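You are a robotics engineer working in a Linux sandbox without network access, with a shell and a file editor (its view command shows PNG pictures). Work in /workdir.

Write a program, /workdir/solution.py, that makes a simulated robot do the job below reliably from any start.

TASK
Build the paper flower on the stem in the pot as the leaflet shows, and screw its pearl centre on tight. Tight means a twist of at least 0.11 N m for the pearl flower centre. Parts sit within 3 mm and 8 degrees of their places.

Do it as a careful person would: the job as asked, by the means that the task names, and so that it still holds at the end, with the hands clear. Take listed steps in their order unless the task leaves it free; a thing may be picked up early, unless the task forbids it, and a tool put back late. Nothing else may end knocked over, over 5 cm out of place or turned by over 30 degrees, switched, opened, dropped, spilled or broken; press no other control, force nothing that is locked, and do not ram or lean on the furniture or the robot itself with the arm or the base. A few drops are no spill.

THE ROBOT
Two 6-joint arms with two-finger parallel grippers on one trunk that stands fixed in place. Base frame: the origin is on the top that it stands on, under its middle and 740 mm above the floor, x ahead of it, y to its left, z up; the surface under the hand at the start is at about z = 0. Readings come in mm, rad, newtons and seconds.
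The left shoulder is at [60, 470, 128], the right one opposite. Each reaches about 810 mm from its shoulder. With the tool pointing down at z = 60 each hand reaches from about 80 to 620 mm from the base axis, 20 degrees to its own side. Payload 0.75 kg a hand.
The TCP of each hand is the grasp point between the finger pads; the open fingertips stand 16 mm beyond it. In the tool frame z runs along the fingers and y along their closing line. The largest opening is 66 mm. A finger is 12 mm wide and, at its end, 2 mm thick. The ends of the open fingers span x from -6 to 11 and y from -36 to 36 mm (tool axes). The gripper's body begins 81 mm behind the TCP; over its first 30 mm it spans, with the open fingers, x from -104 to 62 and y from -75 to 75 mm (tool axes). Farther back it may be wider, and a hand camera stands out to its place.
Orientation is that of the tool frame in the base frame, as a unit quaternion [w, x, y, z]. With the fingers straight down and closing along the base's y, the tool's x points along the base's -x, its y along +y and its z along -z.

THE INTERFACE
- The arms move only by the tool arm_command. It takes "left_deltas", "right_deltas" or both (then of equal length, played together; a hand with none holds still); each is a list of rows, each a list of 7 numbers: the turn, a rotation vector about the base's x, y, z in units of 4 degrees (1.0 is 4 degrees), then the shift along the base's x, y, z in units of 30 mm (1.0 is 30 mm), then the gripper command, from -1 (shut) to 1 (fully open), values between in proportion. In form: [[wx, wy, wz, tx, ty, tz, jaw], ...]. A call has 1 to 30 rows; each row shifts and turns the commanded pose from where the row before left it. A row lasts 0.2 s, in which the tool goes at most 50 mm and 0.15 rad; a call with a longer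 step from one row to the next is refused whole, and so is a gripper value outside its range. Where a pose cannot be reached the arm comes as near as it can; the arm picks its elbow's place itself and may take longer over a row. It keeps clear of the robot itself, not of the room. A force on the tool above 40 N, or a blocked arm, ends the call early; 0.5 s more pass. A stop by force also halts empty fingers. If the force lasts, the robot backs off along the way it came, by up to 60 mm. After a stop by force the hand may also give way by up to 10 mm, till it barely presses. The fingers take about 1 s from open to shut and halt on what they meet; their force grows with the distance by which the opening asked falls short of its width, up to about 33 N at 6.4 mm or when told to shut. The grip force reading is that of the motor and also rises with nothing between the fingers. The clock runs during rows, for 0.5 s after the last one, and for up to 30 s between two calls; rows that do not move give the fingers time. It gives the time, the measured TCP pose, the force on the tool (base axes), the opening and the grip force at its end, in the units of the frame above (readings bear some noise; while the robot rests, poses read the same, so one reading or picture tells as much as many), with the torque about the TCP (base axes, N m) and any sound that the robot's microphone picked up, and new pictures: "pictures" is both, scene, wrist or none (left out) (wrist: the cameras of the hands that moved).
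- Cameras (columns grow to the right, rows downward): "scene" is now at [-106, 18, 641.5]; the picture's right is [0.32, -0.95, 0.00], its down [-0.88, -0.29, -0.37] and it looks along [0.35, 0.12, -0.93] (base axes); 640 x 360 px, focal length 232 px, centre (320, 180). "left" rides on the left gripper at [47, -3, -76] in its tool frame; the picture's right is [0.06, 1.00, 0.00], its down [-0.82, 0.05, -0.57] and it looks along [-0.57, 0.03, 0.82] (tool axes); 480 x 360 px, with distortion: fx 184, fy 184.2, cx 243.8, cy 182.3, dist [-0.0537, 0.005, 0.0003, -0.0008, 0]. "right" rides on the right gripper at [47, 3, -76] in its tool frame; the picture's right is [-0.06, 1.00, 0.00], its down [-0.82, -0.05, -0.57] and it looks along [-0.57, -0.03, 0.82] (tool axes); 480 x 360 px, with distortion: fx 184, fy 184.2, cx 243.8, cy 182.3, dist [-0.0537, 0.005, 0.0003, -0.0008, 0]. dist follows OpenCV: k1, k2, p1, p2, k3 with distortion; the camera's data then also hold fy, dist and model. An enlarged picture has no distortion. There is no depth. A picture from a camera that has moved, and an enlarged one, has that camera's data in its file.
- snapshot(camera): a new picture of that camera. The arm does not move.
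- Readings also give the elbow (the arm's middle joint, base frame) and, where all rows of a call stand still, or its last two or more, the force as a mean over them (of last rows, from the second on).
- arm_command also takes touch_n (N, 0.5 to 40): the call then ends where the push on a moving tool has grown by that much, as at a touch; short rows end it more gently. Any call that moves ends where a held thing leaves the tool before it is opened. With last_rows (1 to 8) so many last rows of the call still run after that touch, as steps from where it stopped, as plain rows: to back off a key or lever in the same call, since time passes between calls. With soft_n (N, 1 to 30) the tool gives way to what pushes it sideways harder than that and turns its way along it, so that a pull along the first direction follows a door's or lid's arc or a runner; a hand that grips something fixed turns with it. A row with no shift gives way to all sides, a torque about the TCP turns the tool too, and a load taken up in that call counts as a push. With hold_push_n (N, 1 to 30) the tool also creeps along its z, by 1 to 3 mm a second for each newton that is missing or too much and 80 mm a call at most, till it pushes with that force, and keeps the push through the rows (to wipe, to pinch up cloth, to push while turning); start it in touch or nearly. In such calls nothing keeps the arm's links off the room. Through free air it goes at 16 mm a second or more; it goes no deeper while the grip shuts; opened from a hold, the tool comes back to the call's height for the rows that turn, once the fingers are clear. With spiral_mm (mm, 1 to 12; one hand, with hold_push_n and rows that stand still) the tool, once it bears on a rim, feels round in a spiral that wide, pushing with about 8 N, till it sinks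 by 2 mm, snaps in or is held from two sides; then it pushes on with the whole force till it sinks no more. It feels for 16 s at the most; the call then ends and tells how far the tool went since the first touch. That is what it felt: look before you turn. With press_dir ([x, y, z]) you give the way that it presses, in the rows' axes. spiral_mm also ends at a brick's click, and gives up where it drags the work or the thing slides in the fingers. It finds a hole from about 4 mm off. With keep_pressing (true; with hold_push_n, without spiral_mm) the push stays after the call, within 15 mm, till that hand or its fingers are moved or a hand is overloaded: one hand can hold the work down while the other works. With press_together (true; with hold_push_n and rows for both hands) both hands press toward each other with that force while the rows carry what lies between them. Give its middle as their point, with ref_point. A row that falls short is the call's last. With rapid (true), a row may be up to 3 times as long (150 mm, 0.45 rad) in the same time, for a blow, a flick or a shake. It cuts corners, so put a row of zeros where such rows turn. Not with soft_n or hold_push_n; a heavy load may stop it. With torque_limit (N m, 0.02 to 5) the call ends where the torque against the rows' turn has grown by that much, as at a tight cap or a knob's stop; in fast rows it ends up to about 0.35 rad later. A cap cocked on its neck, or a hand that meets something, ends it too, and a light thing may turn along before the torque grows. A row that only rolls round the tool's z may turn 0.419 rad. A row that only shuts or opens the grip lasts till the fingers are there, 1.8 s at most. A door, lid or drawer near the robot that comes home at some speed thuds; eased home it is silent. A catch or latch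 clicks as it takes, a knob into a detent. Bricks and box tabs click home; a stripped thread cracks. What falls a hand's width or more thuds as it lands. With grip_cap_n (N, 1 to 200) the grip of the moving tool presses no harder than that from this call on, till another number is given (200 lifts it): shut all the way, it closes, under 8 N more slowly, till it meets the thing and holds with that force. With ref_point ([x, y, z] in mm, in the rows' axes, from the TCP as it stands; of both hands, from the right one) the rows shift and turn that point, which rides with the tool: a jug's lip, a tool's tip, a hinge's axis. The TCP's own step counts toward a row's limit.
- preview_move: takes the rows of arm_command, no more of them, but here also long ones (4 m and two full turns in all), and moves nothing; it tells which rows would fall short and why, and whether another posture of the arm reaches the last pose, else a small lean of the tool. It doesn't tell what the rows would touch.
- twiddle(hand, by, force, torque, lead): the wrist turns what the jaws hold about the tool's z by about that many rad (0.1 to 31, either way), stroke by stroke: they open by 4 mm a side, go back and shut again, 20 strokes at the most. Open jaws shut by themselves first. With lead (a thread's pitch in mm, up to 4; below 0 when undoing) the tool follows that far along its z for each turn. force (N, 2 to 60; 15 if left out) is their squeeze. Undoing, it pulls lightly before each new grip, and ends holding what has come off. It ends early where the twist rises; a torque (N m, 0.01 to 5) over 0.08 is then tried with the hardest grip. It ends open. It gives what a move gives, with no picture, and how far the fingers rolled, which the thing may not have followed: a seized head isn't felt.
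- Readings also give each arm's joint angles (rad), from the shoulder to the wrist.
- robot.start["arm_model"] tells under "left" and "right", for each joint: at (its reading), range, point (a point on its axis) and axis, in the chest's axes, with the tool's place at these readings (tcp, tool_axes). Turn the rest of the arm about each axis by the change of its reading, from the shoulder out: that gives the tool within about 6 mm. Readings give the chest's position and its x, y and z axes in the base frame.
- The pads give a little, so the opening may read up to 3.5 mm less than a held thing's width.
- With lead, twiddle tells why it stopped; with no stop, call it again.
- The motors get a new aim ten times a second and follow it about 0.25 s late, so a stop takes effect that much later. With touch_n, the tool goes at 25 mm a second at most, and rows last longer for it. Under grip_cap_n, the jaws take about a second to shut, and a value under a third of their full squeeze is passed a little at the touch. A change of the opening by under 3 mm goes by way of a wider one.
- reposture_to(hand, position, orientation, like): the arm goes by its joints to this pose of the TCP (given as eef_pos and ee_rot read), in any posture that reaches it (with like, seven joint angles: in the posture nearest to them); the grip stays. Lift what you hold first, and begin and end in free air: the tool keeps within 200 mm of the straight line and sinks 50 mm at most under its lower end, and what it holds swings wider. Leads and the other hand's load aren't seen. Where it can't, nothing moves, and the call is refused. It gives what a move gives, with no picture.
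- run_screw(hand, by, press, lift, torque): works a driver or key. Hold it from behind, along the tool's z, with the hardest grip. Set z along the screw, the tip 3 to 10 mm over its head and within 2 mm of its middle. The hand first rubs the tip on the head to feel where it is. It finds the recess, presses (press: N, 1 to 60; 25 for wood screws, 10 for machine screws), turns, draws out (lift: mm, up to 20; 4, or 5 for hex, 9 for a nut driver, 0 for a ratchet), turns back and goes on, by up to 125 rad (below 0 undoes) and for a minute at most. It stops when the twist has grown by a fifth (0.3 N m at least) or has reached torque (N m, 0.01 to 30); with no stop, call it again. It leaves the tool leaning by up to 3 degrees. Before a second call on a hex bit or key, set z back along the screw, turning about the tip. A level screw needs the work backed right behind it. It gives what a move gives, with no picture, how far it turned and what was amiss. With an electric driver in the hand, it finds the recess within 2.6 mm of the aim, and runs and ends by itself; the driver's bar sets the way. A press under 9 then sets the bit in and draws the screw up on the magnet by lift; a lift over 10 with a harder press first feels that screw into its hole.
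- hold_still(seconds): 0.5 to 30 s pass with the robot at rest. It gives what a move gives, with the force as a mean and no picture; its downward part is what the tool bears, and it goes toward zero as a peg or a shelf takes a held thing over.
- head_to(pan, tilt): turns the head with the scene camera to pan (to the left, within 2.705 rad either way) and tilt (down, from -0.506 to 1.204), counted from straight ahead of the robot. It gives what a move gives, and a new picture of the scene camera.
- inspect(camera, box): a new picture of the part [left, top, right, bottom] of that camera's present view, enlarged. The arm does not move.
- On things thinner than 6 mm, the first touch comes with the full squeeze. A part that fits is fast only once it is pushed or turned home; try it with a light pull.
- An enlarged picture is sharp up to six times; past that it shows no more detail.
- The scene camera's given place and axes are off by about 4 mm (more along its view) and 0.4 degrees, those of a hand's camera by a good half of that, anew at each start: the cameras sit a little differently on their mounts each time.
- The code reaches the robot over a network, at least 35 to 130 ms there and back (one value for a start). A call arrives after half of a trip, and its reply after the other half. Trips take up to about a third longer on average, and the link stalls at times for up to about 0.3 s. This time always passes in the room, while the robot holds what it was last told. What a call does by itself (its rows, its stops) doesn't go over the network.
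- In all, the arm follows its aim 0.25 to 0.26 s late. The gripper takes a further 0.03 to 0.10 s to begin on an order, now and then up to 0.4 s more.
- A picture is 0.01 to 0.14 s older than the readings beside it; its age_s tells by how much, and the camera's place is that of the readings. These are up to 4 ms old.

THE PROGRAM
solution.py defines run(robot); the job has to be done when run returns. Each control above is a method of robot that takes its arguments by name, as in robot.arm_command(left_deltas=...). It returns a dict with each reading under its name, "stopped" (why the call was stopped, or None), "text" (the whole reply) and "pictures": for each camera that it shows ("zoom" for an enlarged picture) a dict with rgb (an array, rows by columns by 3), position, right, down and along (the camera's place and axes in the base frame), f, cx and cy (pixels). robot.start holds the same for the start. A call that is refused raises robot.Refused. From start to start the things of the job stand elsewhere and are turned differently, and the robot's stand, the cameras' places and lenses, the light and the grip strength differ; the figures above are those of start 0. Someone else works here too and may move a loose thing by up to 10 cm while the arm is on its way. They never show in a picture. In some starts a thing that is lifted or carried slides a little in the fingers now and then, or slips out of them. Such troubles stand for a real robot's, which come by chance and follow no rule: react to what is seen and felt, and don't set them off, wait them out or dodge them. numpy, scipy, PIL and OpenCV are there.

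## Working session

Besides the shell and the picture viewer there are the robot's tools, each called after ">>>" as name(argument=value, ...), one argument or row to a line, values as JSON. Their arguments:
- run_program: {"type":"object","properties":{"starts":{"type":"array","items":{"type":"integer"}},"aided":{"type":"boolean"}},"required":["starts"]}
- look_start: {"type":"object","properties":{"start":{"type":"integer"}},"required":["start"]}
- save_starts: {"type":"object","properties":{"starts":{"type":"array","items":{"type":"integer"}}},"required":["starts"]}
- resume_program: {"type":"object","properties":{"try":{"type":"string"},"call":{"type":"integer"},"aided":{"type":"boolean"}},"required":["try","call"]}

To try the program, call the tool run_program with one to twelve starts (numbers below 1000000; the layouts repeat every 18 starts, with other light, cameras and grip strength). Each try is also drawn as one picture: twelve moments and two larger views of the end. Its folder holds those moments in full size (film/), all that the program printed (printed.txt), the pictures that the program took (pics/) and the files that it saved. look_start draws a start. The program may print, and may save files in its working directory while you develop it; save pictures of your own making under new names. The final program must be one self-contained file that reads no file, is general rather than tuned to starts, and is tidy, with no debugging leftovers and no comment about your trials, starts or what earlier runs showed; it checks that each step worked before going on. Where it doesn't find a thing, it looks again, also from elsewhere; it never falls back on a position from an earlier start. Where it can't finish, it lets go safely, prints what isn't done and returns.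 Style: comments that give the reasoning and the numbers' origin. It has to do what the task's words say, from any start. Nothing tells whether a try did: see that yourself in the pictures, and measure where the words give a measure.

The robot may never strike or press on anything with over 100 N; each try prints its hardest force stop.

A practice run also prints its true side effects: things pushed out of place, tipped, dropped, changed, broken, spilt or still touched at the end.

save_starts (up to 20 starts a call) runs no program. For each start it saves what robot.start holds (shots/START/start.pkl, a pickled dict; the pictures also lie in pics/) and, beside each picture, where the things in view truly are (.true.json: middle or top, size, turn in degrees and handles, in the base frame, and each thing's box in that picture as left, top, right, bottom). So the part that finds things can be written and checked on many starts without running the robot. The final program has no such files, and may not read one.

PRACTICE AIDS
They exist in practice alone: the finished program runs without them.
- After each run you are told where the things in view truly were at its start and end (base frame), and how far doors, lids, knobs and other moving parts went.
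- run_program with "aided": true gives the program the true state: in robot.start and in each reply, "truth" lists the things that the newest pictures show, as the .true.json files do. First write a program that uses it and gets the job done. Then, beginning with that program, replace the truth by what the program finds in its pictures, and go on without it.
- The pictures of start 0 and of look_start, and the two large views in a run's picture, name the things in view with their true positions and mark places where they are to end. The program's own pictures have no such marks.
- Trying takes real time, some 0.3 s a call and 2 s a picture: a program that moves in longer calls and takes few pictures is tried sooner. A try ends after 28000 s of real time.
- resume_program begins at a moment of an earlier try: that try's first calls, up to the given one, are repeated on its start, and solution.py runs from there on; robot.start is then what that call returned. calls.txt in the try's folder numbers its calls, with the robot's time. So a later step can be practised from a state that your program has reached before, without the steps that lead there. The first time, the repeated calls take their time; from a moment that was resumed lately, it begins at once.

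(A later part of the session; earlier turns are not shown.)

```bash
cd /workdir && cat src/20_calib.py src/45_held.py
```

```text
# ------------------------------------------------------------------------------------------------
# Pictures, and the calibration that turns the motors' readings into true poses
# ------------------------------------------------------------------------------------------------

HANDS = ("left", "right")
BOARD_SIZES = ((290, 300), (290, 260))  # the two work boards, along x and y
BOARD_TOP = 6.0
FINGERTIPS = np.array([0.0, 0.0, 16.0])  # in tool axes
ANY = "any"  # stands for a colour where all that is known is that it differs from its neighbour's
BOARD_BORDER = 5.5  # width of the wooden strip round each board


def read_pose(picture):
    pose = shift(*picture["position"])
    axes = np.array([picture["right"], picture["down"], picture["along"]]).T
    pose[:3, :3] = Rotation.from_matrix(axes).as_matrix()
    return pose


def read_joints(hand, reply):
    """These are less noisy than the reading of the tool's pose."""
    return np.array(reply[hand + "_joint angles"])[Chain.JOINTS]


def sample(image, pixels):
    """Bilinear samples of an image; zero outside it."""
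    flat = np.nan_to_num(pixels.reshape(-1, 2), nan=-9).astype(np.float32)
    rows = -(-len(flat) // 1024) + 1  # cv2.remap takes no very long rows
    values = cv2.remap(image, np.resize(flat, (rows, 1024, 2)), None, cv2.INTER_LINEAR)
    return values.reshape(rows * 1024, -1)[:len(flat)].reshape(pixels.shape[:-1] + image.shape[2:])


def blur(image, sigma):
    return cv2.GaussianBlur(image.astype(np.float32), (0, 0), sigma)


def disc(radius):
    return cv2.getStructuringElement(cv2.MORPH_ELLIPSE, (2 * int(radius) + 1,) * 2)


def robust_fit(misses, x, spread, rounds):
    """Gauss-Newton with Cauchy weights. misses(x) counts in standard deviations; x is expected
    within spread of zero. Gives the best x and its covariance."""
    for _ in range(rounds):
        miss = misses(x)
        slope = np.stack([misses(x + step) - miss for step in np.diag(spread * 1e-4)], 1) * 1e4
        weighted = slope.T / (1 + (miss / 2) ** 2)
        covariance = inverse(weighted @ slope + np.eye(len(x)))
        x = x - spread * (covariance @ (weighted @ miss + x / spread))
    return x, covariance * np.outer(spread, spread)


class View:
    """A picture with its lens. Its pose follows the calibration as that improves."""

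    def __init__(self, picture, camera, calibration):
        self.camera, self.calibration = camera, calibration
        self.rgb = np.asarray(picture["rgb"], np.float32)
        self.size = np.array(self.rgb.shape[1::-1])
        self.f = np.array([picture["f"], picture.get("fy", picture["f"])])
        self.centre = np.array([picture["cx"], picture["cy"]]) - 0.5  # pixel middles are whole numbers here
        self.dist = np.array(picture.get("dist", np.zeros(5)), float)
        self.read = read_pose(picture)
        self.layers = {}
        if camera in HANDS:
            self.q = calibration.chains[camera].solve(self.read @ inverse(calibration.mounts[camera]))
        self.pose = calibration.camera_poses([self])[0]

    @property
    def eye(self):
        return self.pose[:3, 3]

    def to_pixels(self, local):
        """Pixels of points given in the camera's own axes."""
        xy = np.clip(local[..., :2] / np.maximum(local[..., 2:], 1.0), -3, 3)
        if self.dist.any():
            k1, k2, p1, p2, _ = self.dist
            r2 = (xy ** 2).sum(-1, keepdims=True)
            xy = xy * (1 + k1 * r2 + k2 * r2 ** 2 + 2 * xy @ [[p2], [p1]]) + r2 * [p2, p1]
        return xy * self.f + self.centre

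    def project(self, points, pose=None):
        return self.to_pixels(apply(inverse(self.pose if pose is None else pose), points))

    def rays(self, pixels):
        xy = (np.asarray(pixels, float) - self.centre) / self.f
        xy = cv2.undistortPoints(xy.reshape(-1, 1, 2), np.eye(3), self.dist).reshape(xy.shape)
        return unit(xy @ self.pose[:3, :2].T + self.pose[:3, 2])

    def on_level(self, pixels, z):
        rays = self.rays(pixels)
        return self.eye + rays * (z - self.eye[2]) / np.minimum(rays[..., 2:], -1e-3)

    def scale(self, point):
        """Pixels per millimetre at that point."""
        return self.f[0] / max((point - self.eye) @ self.pose[:3, 2], 30.0)

    def inside(self, pixels, margin=0):
        return ((pixels >= margin) & (pixels <= self.size - 1 - margin)).all(-1)

    @cached_property
    def chroma(self):
        """Colour as a complex number: its angle is the hue, its size the saturation."""
        rgb = blur(self.rgb, 0.8)
        level = rgb.mean(2) + 12
        fading = np.minimum(130 / level, 1)[..., None]  # a cast shows less in the highlights
        red, green, blue = np.moveaxis(rgb / self.calibration.grey(self.camera) ** fading, -1, 0)
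        return (red - (green + blue) / 2 + 0.866j * (green - blue)) / level

    @cached_property
    def black(self):
        """Where the robot's own black parts may be."""
        return ((blur(self.rgb.max(2), 0.8) < 55) & (abs(self.chroma) < 0.25)).astype(np.float32)

    def layer(self, colour):
        """From 0 to 1, how much each pixel has of a colour (hue, saturation); for None, its brightness."""
        if colour not in self.layers:
            if colour == ANY:
                layer = blur(np.log(self.rgb + 25), 1.2)
            elif colour is None:
                layer = 1.5 * np.log(self.rgb.mean(2) + 20)
            else:
                along = self.chroma * np.exp(-1j * colour[0] * DEG) / colour[1]
                layer = np.clip(1.6 * (along.real - 1.5 * abs(along.imag)) - 0.45, 0, 1)
                if colour[1] <= 0.1:  # nearly white: the tint tells it in the shade, the brightness in the light
                    layer = 0.6 * layer + self.layer(None)
            self.layers[colour] = blur(layer, 0.9)
        return self.layers[colour]


class Calibration:
    """The hands truly stand some degrees off their readings. That is well described by a zero error
    of each joint, some sag under weight, the seat of each arm's foot and that of each camera. All are fitted
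    together to the wooden borders of the two boards, as seen by all three cameras."""

    # Expected size of: joint zeros, sag of shoulder and elbow per metre of lever, sag of the wrist,
    # the camera's turn and shift on its mount, the turn and shift of the arm's foot.
    ARM = np.r_[np.array([0.6, 0.5, 0.7, 3, 2.5, 3.5, 0.7, 0.8, 0.2]) * DEG,
                [0.25 * DEG] * 3, [2.5] * 3, [0.3 * DEG] * 3, [2.0] * 3]
    SCENE = np.r_[[0.4 * DEG] * 3, 4, 4, 6]
    BOARD = np.r_[2 * DEG, 12, 12]
    SPREAD = np.r_[ARM, ARM, SCENE, BOARD, BOARD]
    SLOTS = {"left": slice(0, 21), "right": slice(21, 42), "scene": slice(42, 48), "boards": slice(48, 54)}

    def __init__(self, start):
        self.chains = {hand: Chain(start, hand) for hand in HANDS}
        self.mounts = {hand: inverse(chain.forward(read_joints(hand, start))) @ read_pose(start["pictures"][hand])
                       for hand, chain in self.chains.items()}
        self.x = np.zeros(len(self.SPREAD))
        self.covariance = np.diag(self.SPREAD ** 2)
        self.boards = []
        self.sightings = []
        self.fingertips = {}  # the point midway between them, in each hand camera's axes
        self.greys = {camera: [] for camera in start["pictures"]}

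    def grey(self, camera):
        """This camera's colour cast, as it shows on the grey boards."""
        return np.median(self.greys[camera] or [np.ones(3)], 0).astype(np.float32)

    def joint_error(self, hand, q, x):
        arm, chain = x[self.SLOTS[hand]], self.chains[hand]
        error = np.zeros(np.shape(q)) + arm[:6]
        error[..., 1:3] += arm[6:8] * chain.levers(q)
        error[..., 3:5] += arm[8] * chain.wrist_levers(q)
        return error

    def foot(self, hand, x):
        place = self.chains[hand].shoulder[:2]
        return shift(*place) @ motion(x[self.SLOTS[hand]][15:]) @ shift(*-place)

    def true_tool(self, hand, q, x=None):
        x = self.x if x is None else x
        return self.foot(hand, x) @ self.chains[hand].forward(q + self.joint_error(hand, q, x))

    def joints_for(self, hand, tool):
        """The readings at which the tool truly has this pose."""
        q = self.chains[hand].solve(inverse(self.foot(hand, self.x)) @ tool)
        return q - self.joint_error(hand, q - self.x[self.SLOTS[hand]][:6], self.x)

    def mount(self, hand, x=None):
        x = self.x if x is None else x
        return self.mounts[hand] @ motion(x[self.SLOTS[hand]][9:15])

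    def camera_poses(self, views, x=None):
        """True poses of some views of one camera."""
        x = self.x if x is None else x
        camera = views[0].camera
        if camera == "scene":
            return np.array([view.read for view in views]) @ motion(x[self.SLOTS[camera]])
        return self.true_tool(camera, np.array([view.q for view in views]), x) @ self.mount(camera, x)

    @staticmethod
    def border(size, along=0.0, inset=BOARD_BORDER / 2):
        """Points round a board's top face, in the board's axes."""
        corners = np.array([[1, 1, 0], [-1, 1, 0], [-1, -1, 0], [1, -1, 0]]) * (np.r_[size, 0] / 2 - inset)
        shares = np.linspace(0.04, 0.96, 30)[:, None] + along
        return np.concatenate([a + (b - a) * shares for a, b in zip(corners, np.roll(corners, -1, 0))])

    def board_poses(self, x=None):
        x = self.x if x is None else x
        return [board @ shift(dx, dy) @ turn(2, yaw)
                for board, (yaw, dx, dy) in zip(self.boards, x[self.SLOTS["boards"]].reshape(2, 3))]

    def floor(self, points, margin=0.0):
        """Height of the bench, or of a board that lies within margin, under each point."""
        return BOARD_TOP * np.any([(abs(apply(inverse(pose), points)[..., :2]) < np.array(size) / 2 + margin).all(-1)
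                                   for pose, size in zip(self.board_poses(), BOARD_SIZES)], 0)

    def border_points(self, x, eyes, along=0.0):
        """The middle of the wood as seen from these places: from outside, the side face shows too."""
        inner, outer = (np.concatenate([apply(pose, self.border(size, along, inset))
                                        for pose, size in zip(self.board_poses(x), BOARD_SIZES)])
                        for inset in (BOARD_BORDER, 0))
        side_shows = ((eyes[..., None, :] - outer) * (outer - inner)).sum(-1, keepdims=True) > 0
        return (inner + outer - side_shows * UP * BOARD_TOP) / 2

    @staticmethod
    def woodiness(view):
        """Bright where a narrow strip is yellower than what lies on both sides of it."""
        red, green, blue = np.moveaxis(blur(view.rgb, 0.7), -1, 0)
        yellow = ((red + green) / 2 - blue) * 140 / np.percentile(green, 70)
        return np.clip(cv2.morphologyEx(yellow.astype(np.float32), cv2.MORPH_TOPHAT, disc(9)), 0, 80)

    def find_boards(self, view):
        """Match each board's outline against a plan of the table (2 mm cells) made from a scene view."""
        grid = np.stack(np.meshgrid(np.arange(0, 660, 2.0), np.arange(-620, 560, 2.0), [BOARD_TOP], indexing="ij"), -1)
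        plan = sample(np.minimum(self.woodiness(view), 25), view.project(grid[:, :, 0]))
        plan = blur(plan, 1.5) - blur(plan, 6)
        self.boards = []
        for size in BOARD_SIZES:
            found = []
            for yaw in np.arange(-44, 45) * DEG:
                cells = np.round(apply(turn(2, yaw), self.border(size))[:, :2] / 2).astype(int)
                outline = np.zeros((221, 221), np.float32)
                outline[tuple((cells + 110).T)] = 1 / len(cells)
                _, score, _, (j, i) = cv2.minMaxLoc(cv2.filter2D(plan, -1, outline, borderType=cv2.BORDER_CONSTANT))
                found.append((score, shift(*grid[i, j, 0]) @ turn(2, yaw)))
            score, pose = max(found, key=lambda entry: entry[0])
            if score < 3:
                return False
            self.boards.append(pose)
            plan[(abs(apply(inverse(pose), grid[:, :, 0])[..., :2]) < np.array(size) / 2 + 6).all(-1)] = 0
        return True

    def pose_covariance(self, view):
        back = inverse(self.camera_poses([view])[0])
        moves = np.array([back @ self.camera_poses([view], self.x + step)[0] for step in np.diag(self.SPREAD * 1e-3)])
        slope = np.c_[rotvec(moves), moves[:, :3, 3]].T / (self.SPREAD * 1e-3)
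        return slope @ self.covariance @ slope.T + np.diag([0.1 * DEG] * 3 + [0.5] * 3) ** 2

    def add(self, view):
        """Find the borders in this view and fit everything anew. Tells whether the view was of use."""
        wood = self.woodiness(view)
        pose, covariance = self.camera_poses([view])[0], self.pose_covariance(view)
        points, ahead = self.border_points(self.x, pose[:3, 3]), self.border_points(self.x, pose[:3, 3], 0.005)

        # The best of many likely poses brings each border within reach of the search across it.
        ridges = blur(np.minimum(wood, 30), 2.5) - blur(np.minimum(wood, 30), 8)
        root = np.linalg.cholesky(covariance)
        draws = np.random.default_rng(0).normal(size=(2500, 6))
        best = np.zeros(6)
        for width in (1.3, 0.4, 0.15):
            tries = best + draws * width
            poses = pose @ np.array([motion(root @ draw) for draw in tries])
            scores = sample(ridges, view.project(points, poses)).sum(1) - 2 * (tries ** 2).sum(1)
            best = tries[scores.argmax()]

        smooth = blur(wood, 1.3)
        robot = cv2.dilate((view.rgb.max(2) < 0.4 * np.percentile(view.rgb, 70)).astype(np.float32), disc(3))
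        for reach in (7, 4, 3):
            now = pose @ motion(root @ best)
            pixels = view.project(points, now)
            normals = unit(view.project(ahead, now) - pixels)[:, ::-1] * [1, -1]
            steps = np.arange(-reach, reach + 1.0)
            profiles = sample(smooth, pixels[:, None] + normals[:, None] * steps[:, None])
            offsets, heights = peaks(profiles)
            seen = (heights > 14) & view.inside(pixels, 8) & (sample(robot, pixels) == 0)
            if seen.sum() < 25:
                return False
            targets, normals = (pixels + normals * (offsets - reach)[:, None])[seen], normals[seen]

            def misses(draw):
                return ((view.project(points[seen], pose @ motion(root @ draw)) - targets) * normals).sum(1) / 0.4

            best, _ = robust_fit(misses, best, np.ones(6), 4)
        if self.sightings and ((abs(misses(best)) < 2).sum() < max(25, 0.6 * seen.sum()) or norm(best) > 7):
            return False
        self.sightings.append((view, seen, targets, normals))
        self.x, self.covariance = robust_fit(self.misses, self.x, self.SPREAD, 8)
        view.pose = self.camera_poses([view])[0]
        spots = view.project(apply(np.array(self.board_poses()), np.r_[circle(60, 0, 40), circle(110, 0, 80)]))
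        colours = sample(blur(view.rgb, 1.5), spots[view.inside(spots, 3) & (sample(robot, spots) == 0)])
        self.greys[view.camera] += list(colours / colours.mean(1, keepdims=True))
        return True

    def misses(self, x):
        misses = [np.tile(apply(self.mount(hand, x), point) - FINGERTIPS, 9) / 0.6  # ninefold, as it is no outlier
                  for hand, point in self.fingertips.items()]
        for camera in ("scene",) + HANDS:
            sightings = [sighting for sighting in self.sightings if sighting[0].camera == camera]
            if sightings:
                poses = self.camera_poses([sighting[0] for sighting in sightings], x)
                misses += [((view.project(points[seen], pose) - targets) * normals).sum(1) / 0.4
                           for (view, seen, targets, normals), pose, points
                           in zip(sightings, poses, self.border_points(x, poses[:, :3, 3]))]
        return np.concatenate(misses)


def peaks(profiles):
    """Place (between samples) and height of each row's maximum; height 0 where that is at an end."""
    index = profiles.argmax(1)
    inner = np.clip(index, 1, profiles.shape[1] - 2)
    before, top, after = (profiles[np.arange(len(profiles)), inner + step] for step in (-1, 0, 1))
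    fraction = np.clip((after - before) / np.maximum(2 * (2 * top - before - after), 1e-6), -0.5, 0.5)
    return inner + fraction, np.where(index == inner, top, 0)


# ------------------------------------------------------------------------------------------------
# A held part, seen down its hole by the hand's own camera
# ------------------------------------------------------------------------------------------------

def window(view, *outlines, margin=0):
    """1 for the pixels inside all of these convex outlines, and margin pixels beyond."""
    mask = np.ones(view.rgb.shape[:2], np.uint8)
    for points in outlines:
        hull = cv2.convexHull(np.round(view.project(points) * 16).astype(np.int32))
        mask &= cv2.fillConvexPoly(np.zeros_like(mask), hull, 1, shift=4)
    return (cv2.dilate if margin > 0 else cv2.erode)(mask, disc(abs(margin))).astype(np.float32)


def slide(view, field, stencil, centre, reach):
    """Slide a stencil, drawn for a thing at centre, up to reach (mm) across the view: best score and centre."""
    scale = view.scale(centre)
    slack = int(reach * scale)
    padded = cv2.copyMakeBorder(field, *[slack] * 4, cv2.BORDER_CONSTANT)
    _, score, _, best = cv2.minMaxLoc(cv2.matchTemplate(padded, stencil, cv2.TM_CCORR))
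    return score, centre + view.pose[:3, :2] @ (np.array(best) - slack) / scale


def edge_field(view):
    """Anything may lie behind a held part, so an edge may have either sign. Squaring the gradient,
    as a complex number, keeps its line and drops its sign. Its size levels off at 1."""
    down, right = np.gradient(blur(np.log(view.rgb + 25), 2.0), axis=(0, 1))
    squared = ((right + 1j * down) ** 2).sum(-1)
    squared /= abs(squared) + 0.012 ** 2
    return np.dstack([squared.real, squared.imag]).astype(np.float32)


def slide_lines(view, field, pose, lines, reach):
    """Find these lines near their pose: the share of them that shows, and the pose's origin there."""
    pixels, ahead = (view.project(apply(pose, np.concatenate(points))) for points in list(zip(*lines))[:2])
    normals, shown = (outward(pixels, ahead) @ [1, 1j]) ** 2, view.inside(pixels)
    stencil = np.zeros_like(field)
    np.add.at(stencil, tuple(np.round(pixels[shown]).astype(int).T[::-1]), np.c_[normals.real, normals.imag][shown])
    return slide(view, field, stencil / len(pixels), pose[:3, 3], reach)


def slide_in_depth(view, field, pose, lines, depths, reach):
    """The same, trying them so much farther from the eye: their size tells how far off they are."""
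    ray = unit(pose[:3, 3] - view.eye)
    return max((slide_lines(view, field, shift(*ray * depth) @ pose, lines, reach) for depth in depths),
               key=lambda fit: fit[0])


def circles(*radii):
    return [rim(radius, 0, int(30 * radius), ANY, 0) for radius in radii]


def sight_hub(view, part, pose):
    """The upper face tells by its size how far off the part is; the hole's lower edge tells its axis."""
    height = part.height - 0.6  # its edges are chamfered
    field, face = edge_field(view), pose @ shift(z=height)
    for depths, reach in ((np.arange(-4, 10, 1.0), 8), (np.arange(-0.6, 0.7, 0.3), 0.5)):
        upper, face[:3, 3] = slide_in_depth(view, field, face, circles(part.radius, HOLE), depths, reach)
    field *= window(view, apply(face, circle(HOLE + 0.3, 0, 48)))[..., None]
    lower, bottom = slide_lines(view, field, face @ shift(z=-height), circles(HOLE), 1 + part.height / 6)
    tipping = motion([*np.cross(face[:3, 2], unit(face[:3, 3] - bottom)) @ face[:3, :3], 0, 0, 0])
    return Sighting(face @ tipping @ shift(z=-height), min(upper, lower), view)


def sight_tip(view, part, pose, thread, foot):
    """Where the stem's foot is, by the brass that shows through the hole. None if too little does."""
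    hole = window(view, *(apply(pose, circle(HOLE, z, 48)) for z in (0, part.height)), margin=-2)
    # The flat top counts little: it mirrors the colour of the part above it.
    stencil = window(view, foot + thread.corners) - 0.8 * window(view, foot + circle(3, STEM_TOP, 48))
    score, tip = slide(view, (view.layer(SHADED_BRASS) - 0.45) * hole, stencil, foot + UP * STEM_TOP, 9)
    return tip - UP * STEM_TOP if score > view.scale(tip) ** 2 else None  # two square millimetres of brass


def sight_pearl(view, pose, reach):
    """The pearl from close by. Its dome tells where it is; its band, how it leans and is turned."""
    dome = outline_of(PEARL, pose, view)[-1:]
    _, origin = slide_in_depth(view, edge_field(view), pose, dome, np.arange(-7.5, 8, 1.5), reach)
    pose = shift(*origin - pose[:3, 3]) @ pose
    fits = [fit_outline([view], Uncoloured(PEARL), pose @ turn(2, yaw), [0.05, 0.05, 0.1, 1, 1, 1.5], (1.2, 0.6, 0.3))
            for yaw in np.array([0, -10, 10]) * DEG]
    return max(fits, key=lambda fit: fit.quality)


def triangulate(views, centre, radius, reach):
    """The centre of a level circle that shows within reach of this one in all views."""
    shares, across = [], []
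    for view in views:
        share, point = slide_lines(view, edge_field(view), shift(*centre), circles(radius), reach)
        ray = unit(point - view.eye)
        shares.append(share)
        across.append(np.eye(3) - np.outer(ray, ray))
    centre = np.linalg.solve(sum(across), sum(flatten @ view.eye for flatten, view in zip(across, views)))
    stray = max(norm(flatten @ (centre - view.eye)) for flatten, view in zip(across, views))
    return Sighting(shift(*centre), np.median(shares) * (stray < 1), views[0])
```

```bash
cd /workdir && cat src/40_shapes.py src/50_survey.py
```

```text
# ------------------------------------------------------------------------------------------------
# The things of the job, and how their poses are read from pictures.
# Sizes and colours (hue in degrees, saturation) were measured in close-up pictures.
# ------------------------------------------------------------------------------------------------

GREEN, CREAM, GRAVEL = (104, 0.5), (38, 0.1), (40, 0.13)
GOLD, BRASS, SHADED_BRASS = (43, 0.65), (41, 1.1), (43, 0.9)
HOLE = 4.53  # radius of the hole in every hub
STEM_RADIUS, STEM_TOP, THREAD_LENGTH = 4.0, 198.0, 15.5
POT_RADIUS, SOIL_RADIUS, SOIL_TOP = 60.0, 54.0, 71.0

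# A piece of outline: points, points just ahead of them (anticlockwise round the inside, as the eye
# sees it), the inside's colour (None: brighter than outside), and how true the model is there (mm).
Line = namedtuple("Line", "points ahead colour spread")
Sighting = namedtuple("Sighting", "pose quality view")


def rim(radius, z, count, colour, spread, sense=1):
    points = circle(radius, z, count)
    return Line(points, apply(turn(2, 0.01 * sense), points), colour, spread)


def piece(line, keep):
    return line._replace(points=line.points[keep], ahead=line.ahead[keep])


def silhouette(corners, eye, count, colour, spread):
    """The outline of a convex body, given by points of its surface."""
    rays = corners - eye
    along = unit(rays.mean(0))
    right = unit(np.cross(along, [0.3, 0.5, 0.1]))
    flat = 1000 * rays @ np.array([right, np.cross(right, along)]).T / (rays @ along)[:, None]
    loop = cv2.convexHull(flat.astype(np.float32), returnPoints=False)[:, 0]
    loop = np.r_[loop, loop[0]]
    way = np.r_[0, np.cumsum(norm(np.diff(flat[loop], axis=0), axis=1))]
    points, ahead = (np.array([np.interp((np.arange(count) + lead) * way[-1] / count, way, values)
                               for values in corners[loop].T]).T for lead in (0.4, 0.45))
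    return Line(points, ahead, colour, spread)


def lathe(profile, count=48):
    return np.concatenate([circle(radius, z, count) for radius, z in profile])


def tilts(angle, count):
    return [turn(2, heading) @ turn(1, angle) @ turn(2, -heading) for heading in np.arange(count) * 2 * np.pi / count]


class Part:
    """A loose part. Its own z runs up its hole, from the lower face."""

    radius = height = 12.0  # of the hub, by which it is held
    fold = 1  # it looks the same so many times in a turn
    cell = 1.2  # grain of the coarse search (mm)

    def __init__(self, name, colour, span):
        self.name, self.colour, self.span = name, colour, span

    @property
    def middle(self):
        return UP * self.height / 2

    def balls_at(self, pose):
        """Its bulk, for keeping clear of things."""
        centres = apply(pose, self.balls[:, :3])
        return np.concatenate([centres, np.zeros_like(centres[..., :1]) + self.balls[:, 3:]], -1)

    def lying(self, attitude):
        """Its pose, so turned, on a level surface through the origin."""
        lowest = apply(attitude, lathe([(self.radius, 0), (self.radius, self.height)]) - self.middle)[:, 2].min()
        return shift(z=-lowest) @ attitude @ shift(*-self.middle)

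    def end_face(self, eye):
        """Hole and edge of the end that shows."""
        z, sense = (self.height, 1) if eye[2] > self.height / 2 else (0, -1)
        if abs(unit(eye - UP * z)[2]) < 0.3:
            return []
        return [rim(HOLE, z, 32, None, 0.1, -sense), rim(self.radius, z, 48, None, 0.1, sense)]


class Ring(Part):
    """A hub with leaves or petals. edge: points (outward, sideways, up) along one side of a petal, to its tip."""

    def __init__(self, name, colour, fold, edge):
        super().__init__(name, colour, edge[-1][0])
        self.fold, self.cell = fold, 1.0 + self.span / 80
        spline, round_about = CubicSpline(np.linspace(0, 1, len(edge)), edge), turn(2, np.arange(fold) * 2 * np.pi / fold)
        shares = np.linspace(0.05, 0.92, 48 // fold)
        self.petals = [apply(round_about, np.r_[spline(shares - lead), spline(shares + lead) * [1, -1, 1]]).reshape(-1, 3)
                       for lead in (0, 0.01)]
        outward, width, up = max(edge, key=lambda point: point[1])
        blades = apply(round_about, [[outward, 0, up / 2], [self.span - 0.8 * width, 0, up / 2]]).reshape(-1, 3)
        self.balls = np.r_[[[0, 0, 4, 14]], np.c_[blades, np.full(2 * fold, width)]]

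    def lines(self, eye):
        points, ahead = self.petals if eye[2] > 0 else self.petals[::-1]
        return self.end_face(eye) + [Line(points, ahead, self.colour, 1.0)]  # petals differ by a millimetre or two

    def attitudes(self):
        return [lean @ turn(2, yaw) for lean in [np.eye(4), turn(0, np.pi)] + tilts(16 * DEG, 6)
                for yaw in np.arange(0, 360 / self.fold, 10) * DEG]


class Sleeve(Part):
    radius, height = 10.0, 45.0
    balls = np.array([[0, 0, z, 13] for z in (8, 22, 37)], float)

    def lines(self, eye):
        face = self.end_face(eye)  # it is brighter than the wall, but not than the bench behind it
        return (face[:1] + [piece(edge, edge.points[:, :2] @ eye[:2] > 200) for edge in face[1:]]
                + [silhouette(lathe([(10, 0), (10, 45)]), eye, 70, self.colour, 0.2)])

    def attitudes(self):
        return [np.eye(4)] + tilts(15 * DEG, 6) + tilts(90 * DEG, 24)[:12]


class Pearl(Part):
    """A white dome on a twelve-sided gold band. Its y runs across two of the flats."""

    radius, height, fold, cell = 13.5, 13.6, 12, 0.8
    balls = np.array([[0, 0, 10, 17]], float)
    BAND = apply(turn(2, 15 * DEG), lathe([(13.2, 0), (14, 0.8), (14, height)], 12))
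    DOME = lathe([(12.8 * np.cos(angle), 14.2 + 11 * np.sin(angle)) for angle in np.arange(0, 90, 6) * DEG], 64)

    def lines(self, eye):
        whole = silhouette(np.r_[self.BAND, self.DOME], eye, 110, GOLD, 0.12)
        on_band = whole.points[:, 2] < self.height + 0.1
        if eye[2] > self.height:
            return [piece(whole, on_band), silhouette(self.DOME, eye, 90, None, 0.12)]
        return [piece(whole, on_band), piece(whole._replace(colour=None), ~on_band)]

    def attitudes(self):
        return [np.eye(4), turn(2, 15 * DEG)] + tilts(20 * DEG, 8) + tilts(90 * DEG, 16)


class Uncoloured:
    """A shape against a background that may have any colour, also its own."""

    def __init__(self, shape):
        self.shape, self.middle = shape, shape.middle

    def lines(self, eye):
        return [line._replace(colour=ANY) for line in self.shape.lines(eye)]


class Fingers:
    """The ends of the two black fingers in tool axes, as their own hand's camera sees them."""

    middle = FINGERTIPS
    CORNERS = np.array([[11, 7.6, 3.4], [8.8, 1.6, 15.4], [8.8, 0, 15.4], [-1.3, 0, 15.4], [-3, 0.4, 3.4]])

    def __init__(self, width):
        self.width = width

    def lines(self, eye):
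        along = np.r_[np.linspace(0.1, 0.9, 8), 1.5, np.linspace(2.1, 2.9, 10), np.linspace(3.1, 3.5, 4)]
        return [Line(*((np.array([np.interp(along - lead * side, range(5), values) for values in self.CORNERS.T]).T
                        + [0, self.width / 2, 0]) * [1, side, 1] for lead in (0, 0.01)), None, 0.1) for side in (1, -1)]


class Thread:
    """The brass end of the stem, down to whatever is stacked round it. The origin is at the foot of the pot."""

    middle, cell, span = UP * (STEM_TOP - 6), 0.5, 14.0

    def __init__(self, stack_top=SOIL_TOP):
        self.corners = lathe([(3.8, max(stack_top, STEM_TOP - THREAD_LENGTH)), (3.8, STEM_TOP - 1.6), (3.1, STEM_TOP)])

    def lines(self, eye):
        return [silhouette(self.corners, eye, 60, BRASS, 0.15)]


class Pot:
    """Known by its gravel and its stem."""

    name, colour, span, cell, middle = "pot", GRAVEL, SOIL_RADIUS, 1.8, UP * SOIL_TOP

    def lines(self, eye):
        shaft = lathe([(STEM_RADIUS, SOIL_TOP + 60), (STEM_RADIUS, STEM_TOP - THREAD_LENGTH)])
        return [rim(SOIL_RADIUS, SOIL_TOP, 90, GRAVEL, 0.8), silhouette(shaft, eye, 40, GREEN, 0.4),
                silhouette(Thread().corners, eye, 20, BRASS, 0.4)]


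POT = Pot()
LEAVES = Ring("leaf pair", (114, 0.6), 2, [(21.9, 9.5, 1.1), (35.5, 16.8, 2.4), (47.7, 21.4, 6.2),
                                           (61.4, 20.8, 11.7), (74.7, 11.8, 17.2), (83.5, 0, 22.3)])
SLEEVE = Sleeve("sleeve", GREEN, 16.0)
CALYX = Ring("calyx", (170, 0.65), 5, [(19, 7.5, 1.1), (25, 10, 1.2), (31.5, 11.8, 1.9),
                                       (38.1, 10.5, 3.4), (43.6, 6.5, 4.9), (49.2, 0, 6.8)])
PURPLE = Ring("purple ring", (-97, 0.4), 6, [(46, 25.5, 11.4), (51.2, 25.1, 15.1), (59.4, 21.9, 19.7),
                                             (67.3, 15, 24.3), (71.6, 6.7, 26.8), (72.7, 0, 28.2)])
PINK = Ring("pink ring", (-5, 0.45), 6, [(37.5, 20.5, 8.1), (43.4, 19.6, 11.5), (48.2, 17.2, 14.3),
                                         (51.8, 13.8, 16.6), (55.4, 8.8, 18.9), (57.9, 0, 20.8)])
WHITE = Ring("white ring", CREAM, 5, [(26.2, 17.8, 3), (31.5, 17, 5.8), (35.2, 15.1, 8),
                                      (38, 12.3, 9.8), (40.7, 7.5, 11.8), (42.2, 0, 12.8)])
STAMENS = Ring("stamen ring", (44, 0.75), 12, [(21.2, 5.7, 3.3), (21.8, 2.9, 3.3), (22, 0, 3.3)])
PEARL = Pearl("pearl", CREAM, 14.0)
PARTS = (LEAVES, SLEEVE, CALYX, PURPLE, PINK, WHITE, STAMENS, PEARL)  # the leaflet's steps 2 to 9


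def outline_of(shape, pose, view):
    return [line for line in shape.lines(apply(inverse(pose), view.eye)) if len(line.points)]


def outward(pixels, ahead):
    return unit(ahead - pixels)[:, ::-1] * [-1, 1]


def coarse_search(view, shape, poses, reach):
    """Slide each of these poses up to reach across a level plan of the view. Best first."""
    centre, cell = apply(poses[0], shape.middle), shape.cell
    outlines = []
    for pose in poses:
        outlines.append([(line.colour, *((view.on_level(view.project(apply(pose, points)), centre[2]) - centre)[:, :2] / cell
                                         for points in line[:2])) for line in outline_of(shape, pose, view)])
    size = int(max(abs(points).max() for outline in outlines for _, points, _ in outline)) + 4
    slack = int(reach / cell)
    steps = np.arange(-size - slack, size + slack + 1) * cell
    pixels = view.project(centre + np.stack(np.meshgrid(steps, steps, 0, indexing="ij"), -1)[:, :, 0])
    plans = {colour: blur(sample(view.layer(colour), np.clip(pixels, 0, view.size - 1)), 0.8)
             for outline in outlines for colour, _, _ in outline}
    found = []
    for pose, outline in zip(poses, outlines):
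        stencils = {colour: np.zeros((2 * size + 1,) * 2, np.float32) for colour, _, _ in outline}
        for colour, points, ahead in outline:
            for side in (-1, 1):  # a plan is a picture's mirror image, so outward() points inward here
                cells = np.round(points + 1.5 * side * outward(points, ahead)).astype(int) + size
                np.add.at(stencils[colour], tuple(cells.T), side * (0.6 if colour is None else 1))
        scores = sum(cv2.matchTemplate(plans[colour], stencil, cv2.TM_CCORR) for colour, stencil in stencils.items())
        _, score, _, (j, i) = cv2.minMaxLoc(scores)
        count = sum(len(points) for _, points, _ in outline)
        found.append(Sighting(shift((i - slack) * cell, (j - slack) * cell) @ pose, score / count, view))
    return sorted(found, key=lambda sighting: -sighting.quality)


def find_edges(view, line, pose, offset, reach):
    """For each point of a line, the strongest edge across it: pixels, normals, and which were found."""
    pixels, ahead = (view.project(apply(pose, points)) + offset for points in line[:2])
    normals, layer = outward(pixels, ahead), view.layer(line.colour)
    profiles = sample(layer, pixels[:, None] + normals[:, None] * np.arange(-reach - 1, reach + 2.0)[:, None])
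    nearness = 1 - 0.5 * np.linspace(-1, 1, 2 * reach + 1) ** 2
    drops = profiles[:, :-2] - profiles[:, 2:]
    places, heights = peaks((norm(drops, axis=2) if line.colour == ANY else drops) * nearness)
    edges = pixels + normals * (places - reach)[:, None]
    hidden = (sample(view.black, pixels - 4 * normals) > 0.5) | ~view.inside(pixels, reach + 2)
    return edges, normals, (heights > (0.035 if line.colour in (None, ANY) else 0.15)) & ~hidden, hidden


def fit_outline(views, shape, pose, spread, reaches=(2.5, 1.2, 0.6)):
    """Refine a pose by the edges in some views. spread: how far it may have to turn about, and shift along,
    the base's axes. The quality is the share of the unhidden outline that lies on an edge."""
    pivot = shift(*apply(pose, shape.middle))
    scales = [view.scale(pivot[:3, 3]) for view in views]
    # Each further view may lie a little aside of the first, since the calibration is not perfect.
    aside = [1e-3] + [4 if view.camera != views[0].camera else 0.05 for view in views[1:]]
    spread = np.r_[spread, np.repeat(np.multiply(aside, scales), 2)]
    x = np.zeros(len(spread))

    def posed(x):
        return pivot @ motion(x[:6]) @ inverse(pivot) @ pose

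    def misses(x):
        now = posed(x)
        return np.concatenate([((view.project(apply(now, points)) + offset - edges) * normals).sum(1)
                               for view, offset, (points, edges, normals) in zip(views, x[6:].reshape(-1, 2), matches)])

    for reach in reaches:
        matches, shown, total = [], 0, 0
        for view, scale, offset in zip(views, scales, x[6:].reshape(-1, 2)):
            pieces = []
            for line in outline_of(shape, posed(x), view):
                span = int(max(reach, 2.5 * line.spread) * scale) + 2
                edges, normals, found, hidden = find_edges(view, line, posed(x), offset, span)
                sigma = norm([line.spread * scale, (reach - reaches[-1]) * scale / 4, 0.3])
                pieces.append([line.points[found], edges[found], normals[found] / sigma])
                shown, total = shown + (~hidden).sum(), total + len(hidden)
            matches.append([np.concatenate(column) for column in zip(*pieces)])
        x, _ = robust_fit(misses, x, spread, 4)
    return Sighting(posed(x), (abs(misses(x)) < 2).sum() / max(shown, 0.4 * total), views[0])


def recognise(view, shape, poses, reach, spread):
    """The best fit near any of these poses. A fallen thing is the less likely reading of a picture."""
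    fits = [fit_outline([view], shape, guess.pose, spread) for guess in coarse_search(view, shape, poses, reach)[:4]]
    return max(fits, key=lambda fit: fit.quality - 0.04 * (tilt_of(fit.pose) > 45 * DEG))


def blobs(views, shape, grid, allowed, count):
    """Points of a level grid round which the views show a patch of the shape's colour and size."""
    width = 0.65 * shape.span / norm(grid[1, 0] - grid[0, 0])
    plan = np.zeros(grid.shape[:2], np.float32)
    for view in views:
        pixels = view.project(grid)
        shown = view.inside(pixels, 1) & (sample(cv2.dilate(view.black, disc(1)), pixels) == 0)
        values = np.where(shown, sample(view.layer(shape.colour), pixels), 99)
        ground = cv2.morphologyEx(values, cv2.MORPH_OPEN, disc(2 * width))
        plan = np.maximum(plan, np.clip(values - ground, 0, 1) * shown * allowed)
    response = blur(plan, width) - blur(plan, 2 * width)
    for _ in range(count):
        _, height, _, (j, i) = cv2.minMaxLoc(response)
        if height > 0.04:
            yield grid[i, j]
        response[norm(grid - grid[i, j], axis=-1) < 1.2 * shape.span + 10] = 0


# ------------------------------------------------------------------------------------------------
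# Keeping track of where everything is
# ------------------------------------------------------------------------------------------------

SURE = 0.55  # least quality of a fit: true ones have 0.7 and more, chance gives under 0.45
LOOSE = [0.2, 0.2, 0.2, 5, 5, 3]  # spreads (see fit_outline) for a thing that lies about,
UPRIGHT = [0.004, 0.004, 0.2, 5, 5, 1]  # and for one that is known to be upright at a given height


def seat_of(part):
    """Height of a part's lower face in the finished flower."""
    return SOIL_TOP + sum(below.height for below in PARTS[:PARTS.index(part)])


def level_grid(z):
    return np.stack(np.meshgrid(np.arange(-60, 690, 3.0), np.arange(-620, 560, 3.0), [z], indexing="ij"), -1)[:, :, 0]


class Survey:
    """Finds the things with the head's camera and, where that fails, with the hands' cameras."""

    def __init__(self, eyes, calibration, room):
        self.eyes, self.calibration, self.room = eyes, calibration, room
        self.random = np.random.default_rng(0)
        self.stack = []  # the parts that are on the stem
        self.places = {}  # where the loose parts were last seen
        self.pot = None  # where its foot was last seen
        self.overview = []  # the head's latest pictures of the whole bench

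    def stand_back(self):
        """Clear the head's view. Anything may have moved since it last looked."""
        for arm in sorted(self.room.arms.values(), key=lambda arm: -arm.tool[2, 3]):
            arm.park()
        self.overview = []

    def bench_views(self):
        if not self.overview:
            self.overview = [self.eyes.zoom("scene", list(itertools.product(xs, ys, [0])))
                             for xs in ((-40, 320), (260, 620)) for ys in ((-560, 10), (-50, 480))]
        return self.overview

    def find_leaflet(self):
        """By the purple in its pictures: steps 5 and 7 and the ring of the view from above."""
        view = self.eyes.zoom("scene", list(itertools.product((470, 640), (-470, 300), (0, 200))))
        purple = blur(view.layer((PURPLE.colour[0], 0.25)), 3)
        rings = [(-126, 42, 28, 3), (-126, 42, 14, -2), (-126, 42, 40, -1), (152, 143, 7, 1), (-50, 103, 7, 0.3)]
        points = np.concatenate([circle(radius, 0, 8)[:, ::-1] + [0, y, z] for y, z, radius, _ in rings])
        weights = np.repeat([weight for *_, weight in rings], 8) / 8
        x, y, yaw = np.meshgrid(np.arange(440, 640, 5), np.arange(-340, 200, 5), np.arange(-15, 16, 1.5) * DEG)
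        poses = shift(x.ravel(), y.ravel()) @ turn(2, yaw.ravel()) @ LEAFLET_STAND
        scores = np.concatenate([sample(purple, view.project(apply(batch, points))) @ weights
                                 for batch in np.array_split(poses, 20)])
        if scores.max() < 0.4:
            raise Setback("the leaflet is not to be seen")
        self.room.leaflet = poses[scores.argmax()]

    def guesses(self, shape, point):
        """The poses that the shape may have near this point, and their spread."""
        if shape is POT:
            return [shift(*point[:2])], UPRIGHT
        if shape in self.stack:
            yaws = np.arange(0, 360 / shape.fold, 8) * DEG
            return list(shift(*point[:2], seat_of(shape)) @ turn(2, yaws)), UPRIGHT
        spot = shift(*point[:2], self.calibration.floor(point))
        return [spot @ shape.lying(attitude) for attitude in shape.attitudes()], LOOSE

    def examine(self, camera, shape, point):
        """A close look for the shape near this point."""
        poses, spread = self.guesses(shape, point)
        radius = 130 if shape is POT else 1.2 * shape.span + 25
        view = self.eyes.zoom_on(camera, apply(poses[0], shape.middle), radius)
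        sighting = recognise(view, shape, poses, 15 + shape.span / 3, spread)
        return sighting if sighting.quality > SURE else None

    def search(self, views, shape):
        """Examine the likeliest places in these views, best first."""
        loose = shape is not POT and shape not in self.stack
        grid = level_grid(apply(self.guesses(shape, np.zeros(3))[0][0], shape.middle)[2])
        spots = np.concatenate([grid, np.zeros_like(grid[..., :1])], -1)[..., None, :]
        allowed = self.room.gap(spots, (*HANDS, shape) if loose else (*HANDS, *self.room.things)) > -3
        ranked = []
        for point in blobs(views, shape, grid, allowed, 6):
            view = min(views, key=lambda view: abs(view.project(point) / view.size - 0.5).max())
            ranked.append(coarse_search(view, shape, self.guesses(shape, point)[0], 15 + shape.span / 2)[0])
        for guess in sorted(ranked, key=lambda guess: -guess.quality)[:3]:
            sighting = guess.quality > 0.15 and self.examine(guess.view.camera, shape, apply(guess.pose, shape.middle))
            if sighting:
                return sighting
        return None

    def look_at(self, arm, target, distance, slant, count=3):
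        """Bring a hand's camera to that distance from the target, slant degrees (from, to) off the vertical.
        Of count random clear postures it takes the nearest. Tells whether it got there."""
        first, second = turn(2, self.random.uniform(-np.pi, np.pi, (2, 200)))
        tools = (shift(*target) @ first @ turn(1, self.random.uniform(*slant, 200) * DEG) @ second
                 @ shift(z=distance) @ turn(1, np.pi) @ shift(*-self.calibration.mount(arm.hand)[:3, 3]))
        postures = arm.joints_for(tools)
        postures = postures[arm.clearance(postures) > 25][:count]
        try:
            arm.travel(min(postures, key=lambda q: norm(q - arm.q), default=arm.q))
        except Setback:
            return False
        return len(postures) > 0

    def find(self, shape, last):
        """Look where it last was, then all over the bench, then from above with the hands."""
        sighting = last is not None and self.examine("scene", shape, last) or self.search(self.bench_views(), shape)
        spots = [[x, y, 0] for x in (440, 150) for y in (-20, -280, 260)]
        for spot in np.array(([] if last is None else [last] * 2) + spots, float):
            if sighting:
                break
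            arm = self.room.arms["left" if spot[1] > 0 else "right"]
            self.stand_back()
            if self.look_at(arm, spot * [1, 1, 0], 330, (0, 30)):
                sighting = self.search([self.eyes.snapshot(arm.hand)], shape)
        if not sighting:
            raise Setback(f"the {shape.name} is nowhere to be seen")
        return sighting

    def find_part(self, part):
        sighting = self.find(part, self.places.get(part))
        self.note_part(part, sighting.pose)
        return sighting

    def note_part(self, part, pose):
        self.places[part] = apply(pose, part.middle)
        self.room.things[part] = np.array([[x, y, radius, 0, z + radius] for x, y, z, radius in part.balls_at(pose)])

    @property
    def thread(self):
        return Thread(seat_of(PARTS[len(self.stack)]))

    def sight_thread(self, camera, foot):
        view = self.eyes.zoom_on(camera, foot + Thread.middle, 25)
        return recognise(view, self.thread, [shift(*foot)], 9, [1e-4] * 3 + [2, 2, 0.01])

    def pot_stays(self):
        """Whether the head still sees the stem's end about where it was. Notes its exact place."""
        sighting = self.sight_thread("scene", self.pot)
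        if sighting.quality > SURE:
            self.note_pot(sighting.pose[:3, 3])
        return sighting.quality > SURE

    def find_pot(self):
        """By the topmost wide ring on the stem or, before there is one, by the pot itself."""
        if self.pot is None or not self.pot_stays():
            marker = ([POT] + [part for part in self.stack if part.span > 40])[-1]
            self.note_pot(self.find(marker, self.pot).pose[:3, 3])
            self.pot_stays()

    def note_pot(self, place):
        self.pot = place * [1, 1, 0]
        levels = [(POT_RADIUS, SOIL_TOP), (STEM_RADIUS, STEM_TOP)] + [
            (part.span, seat_of(part) + (part.balls[:, 2] + part.balls[:, 3]).max()) for part in self.stack]
        self.room.things[POT] = np.array([[*place[:2], radius, 0, top] for radius, top in levels])
```

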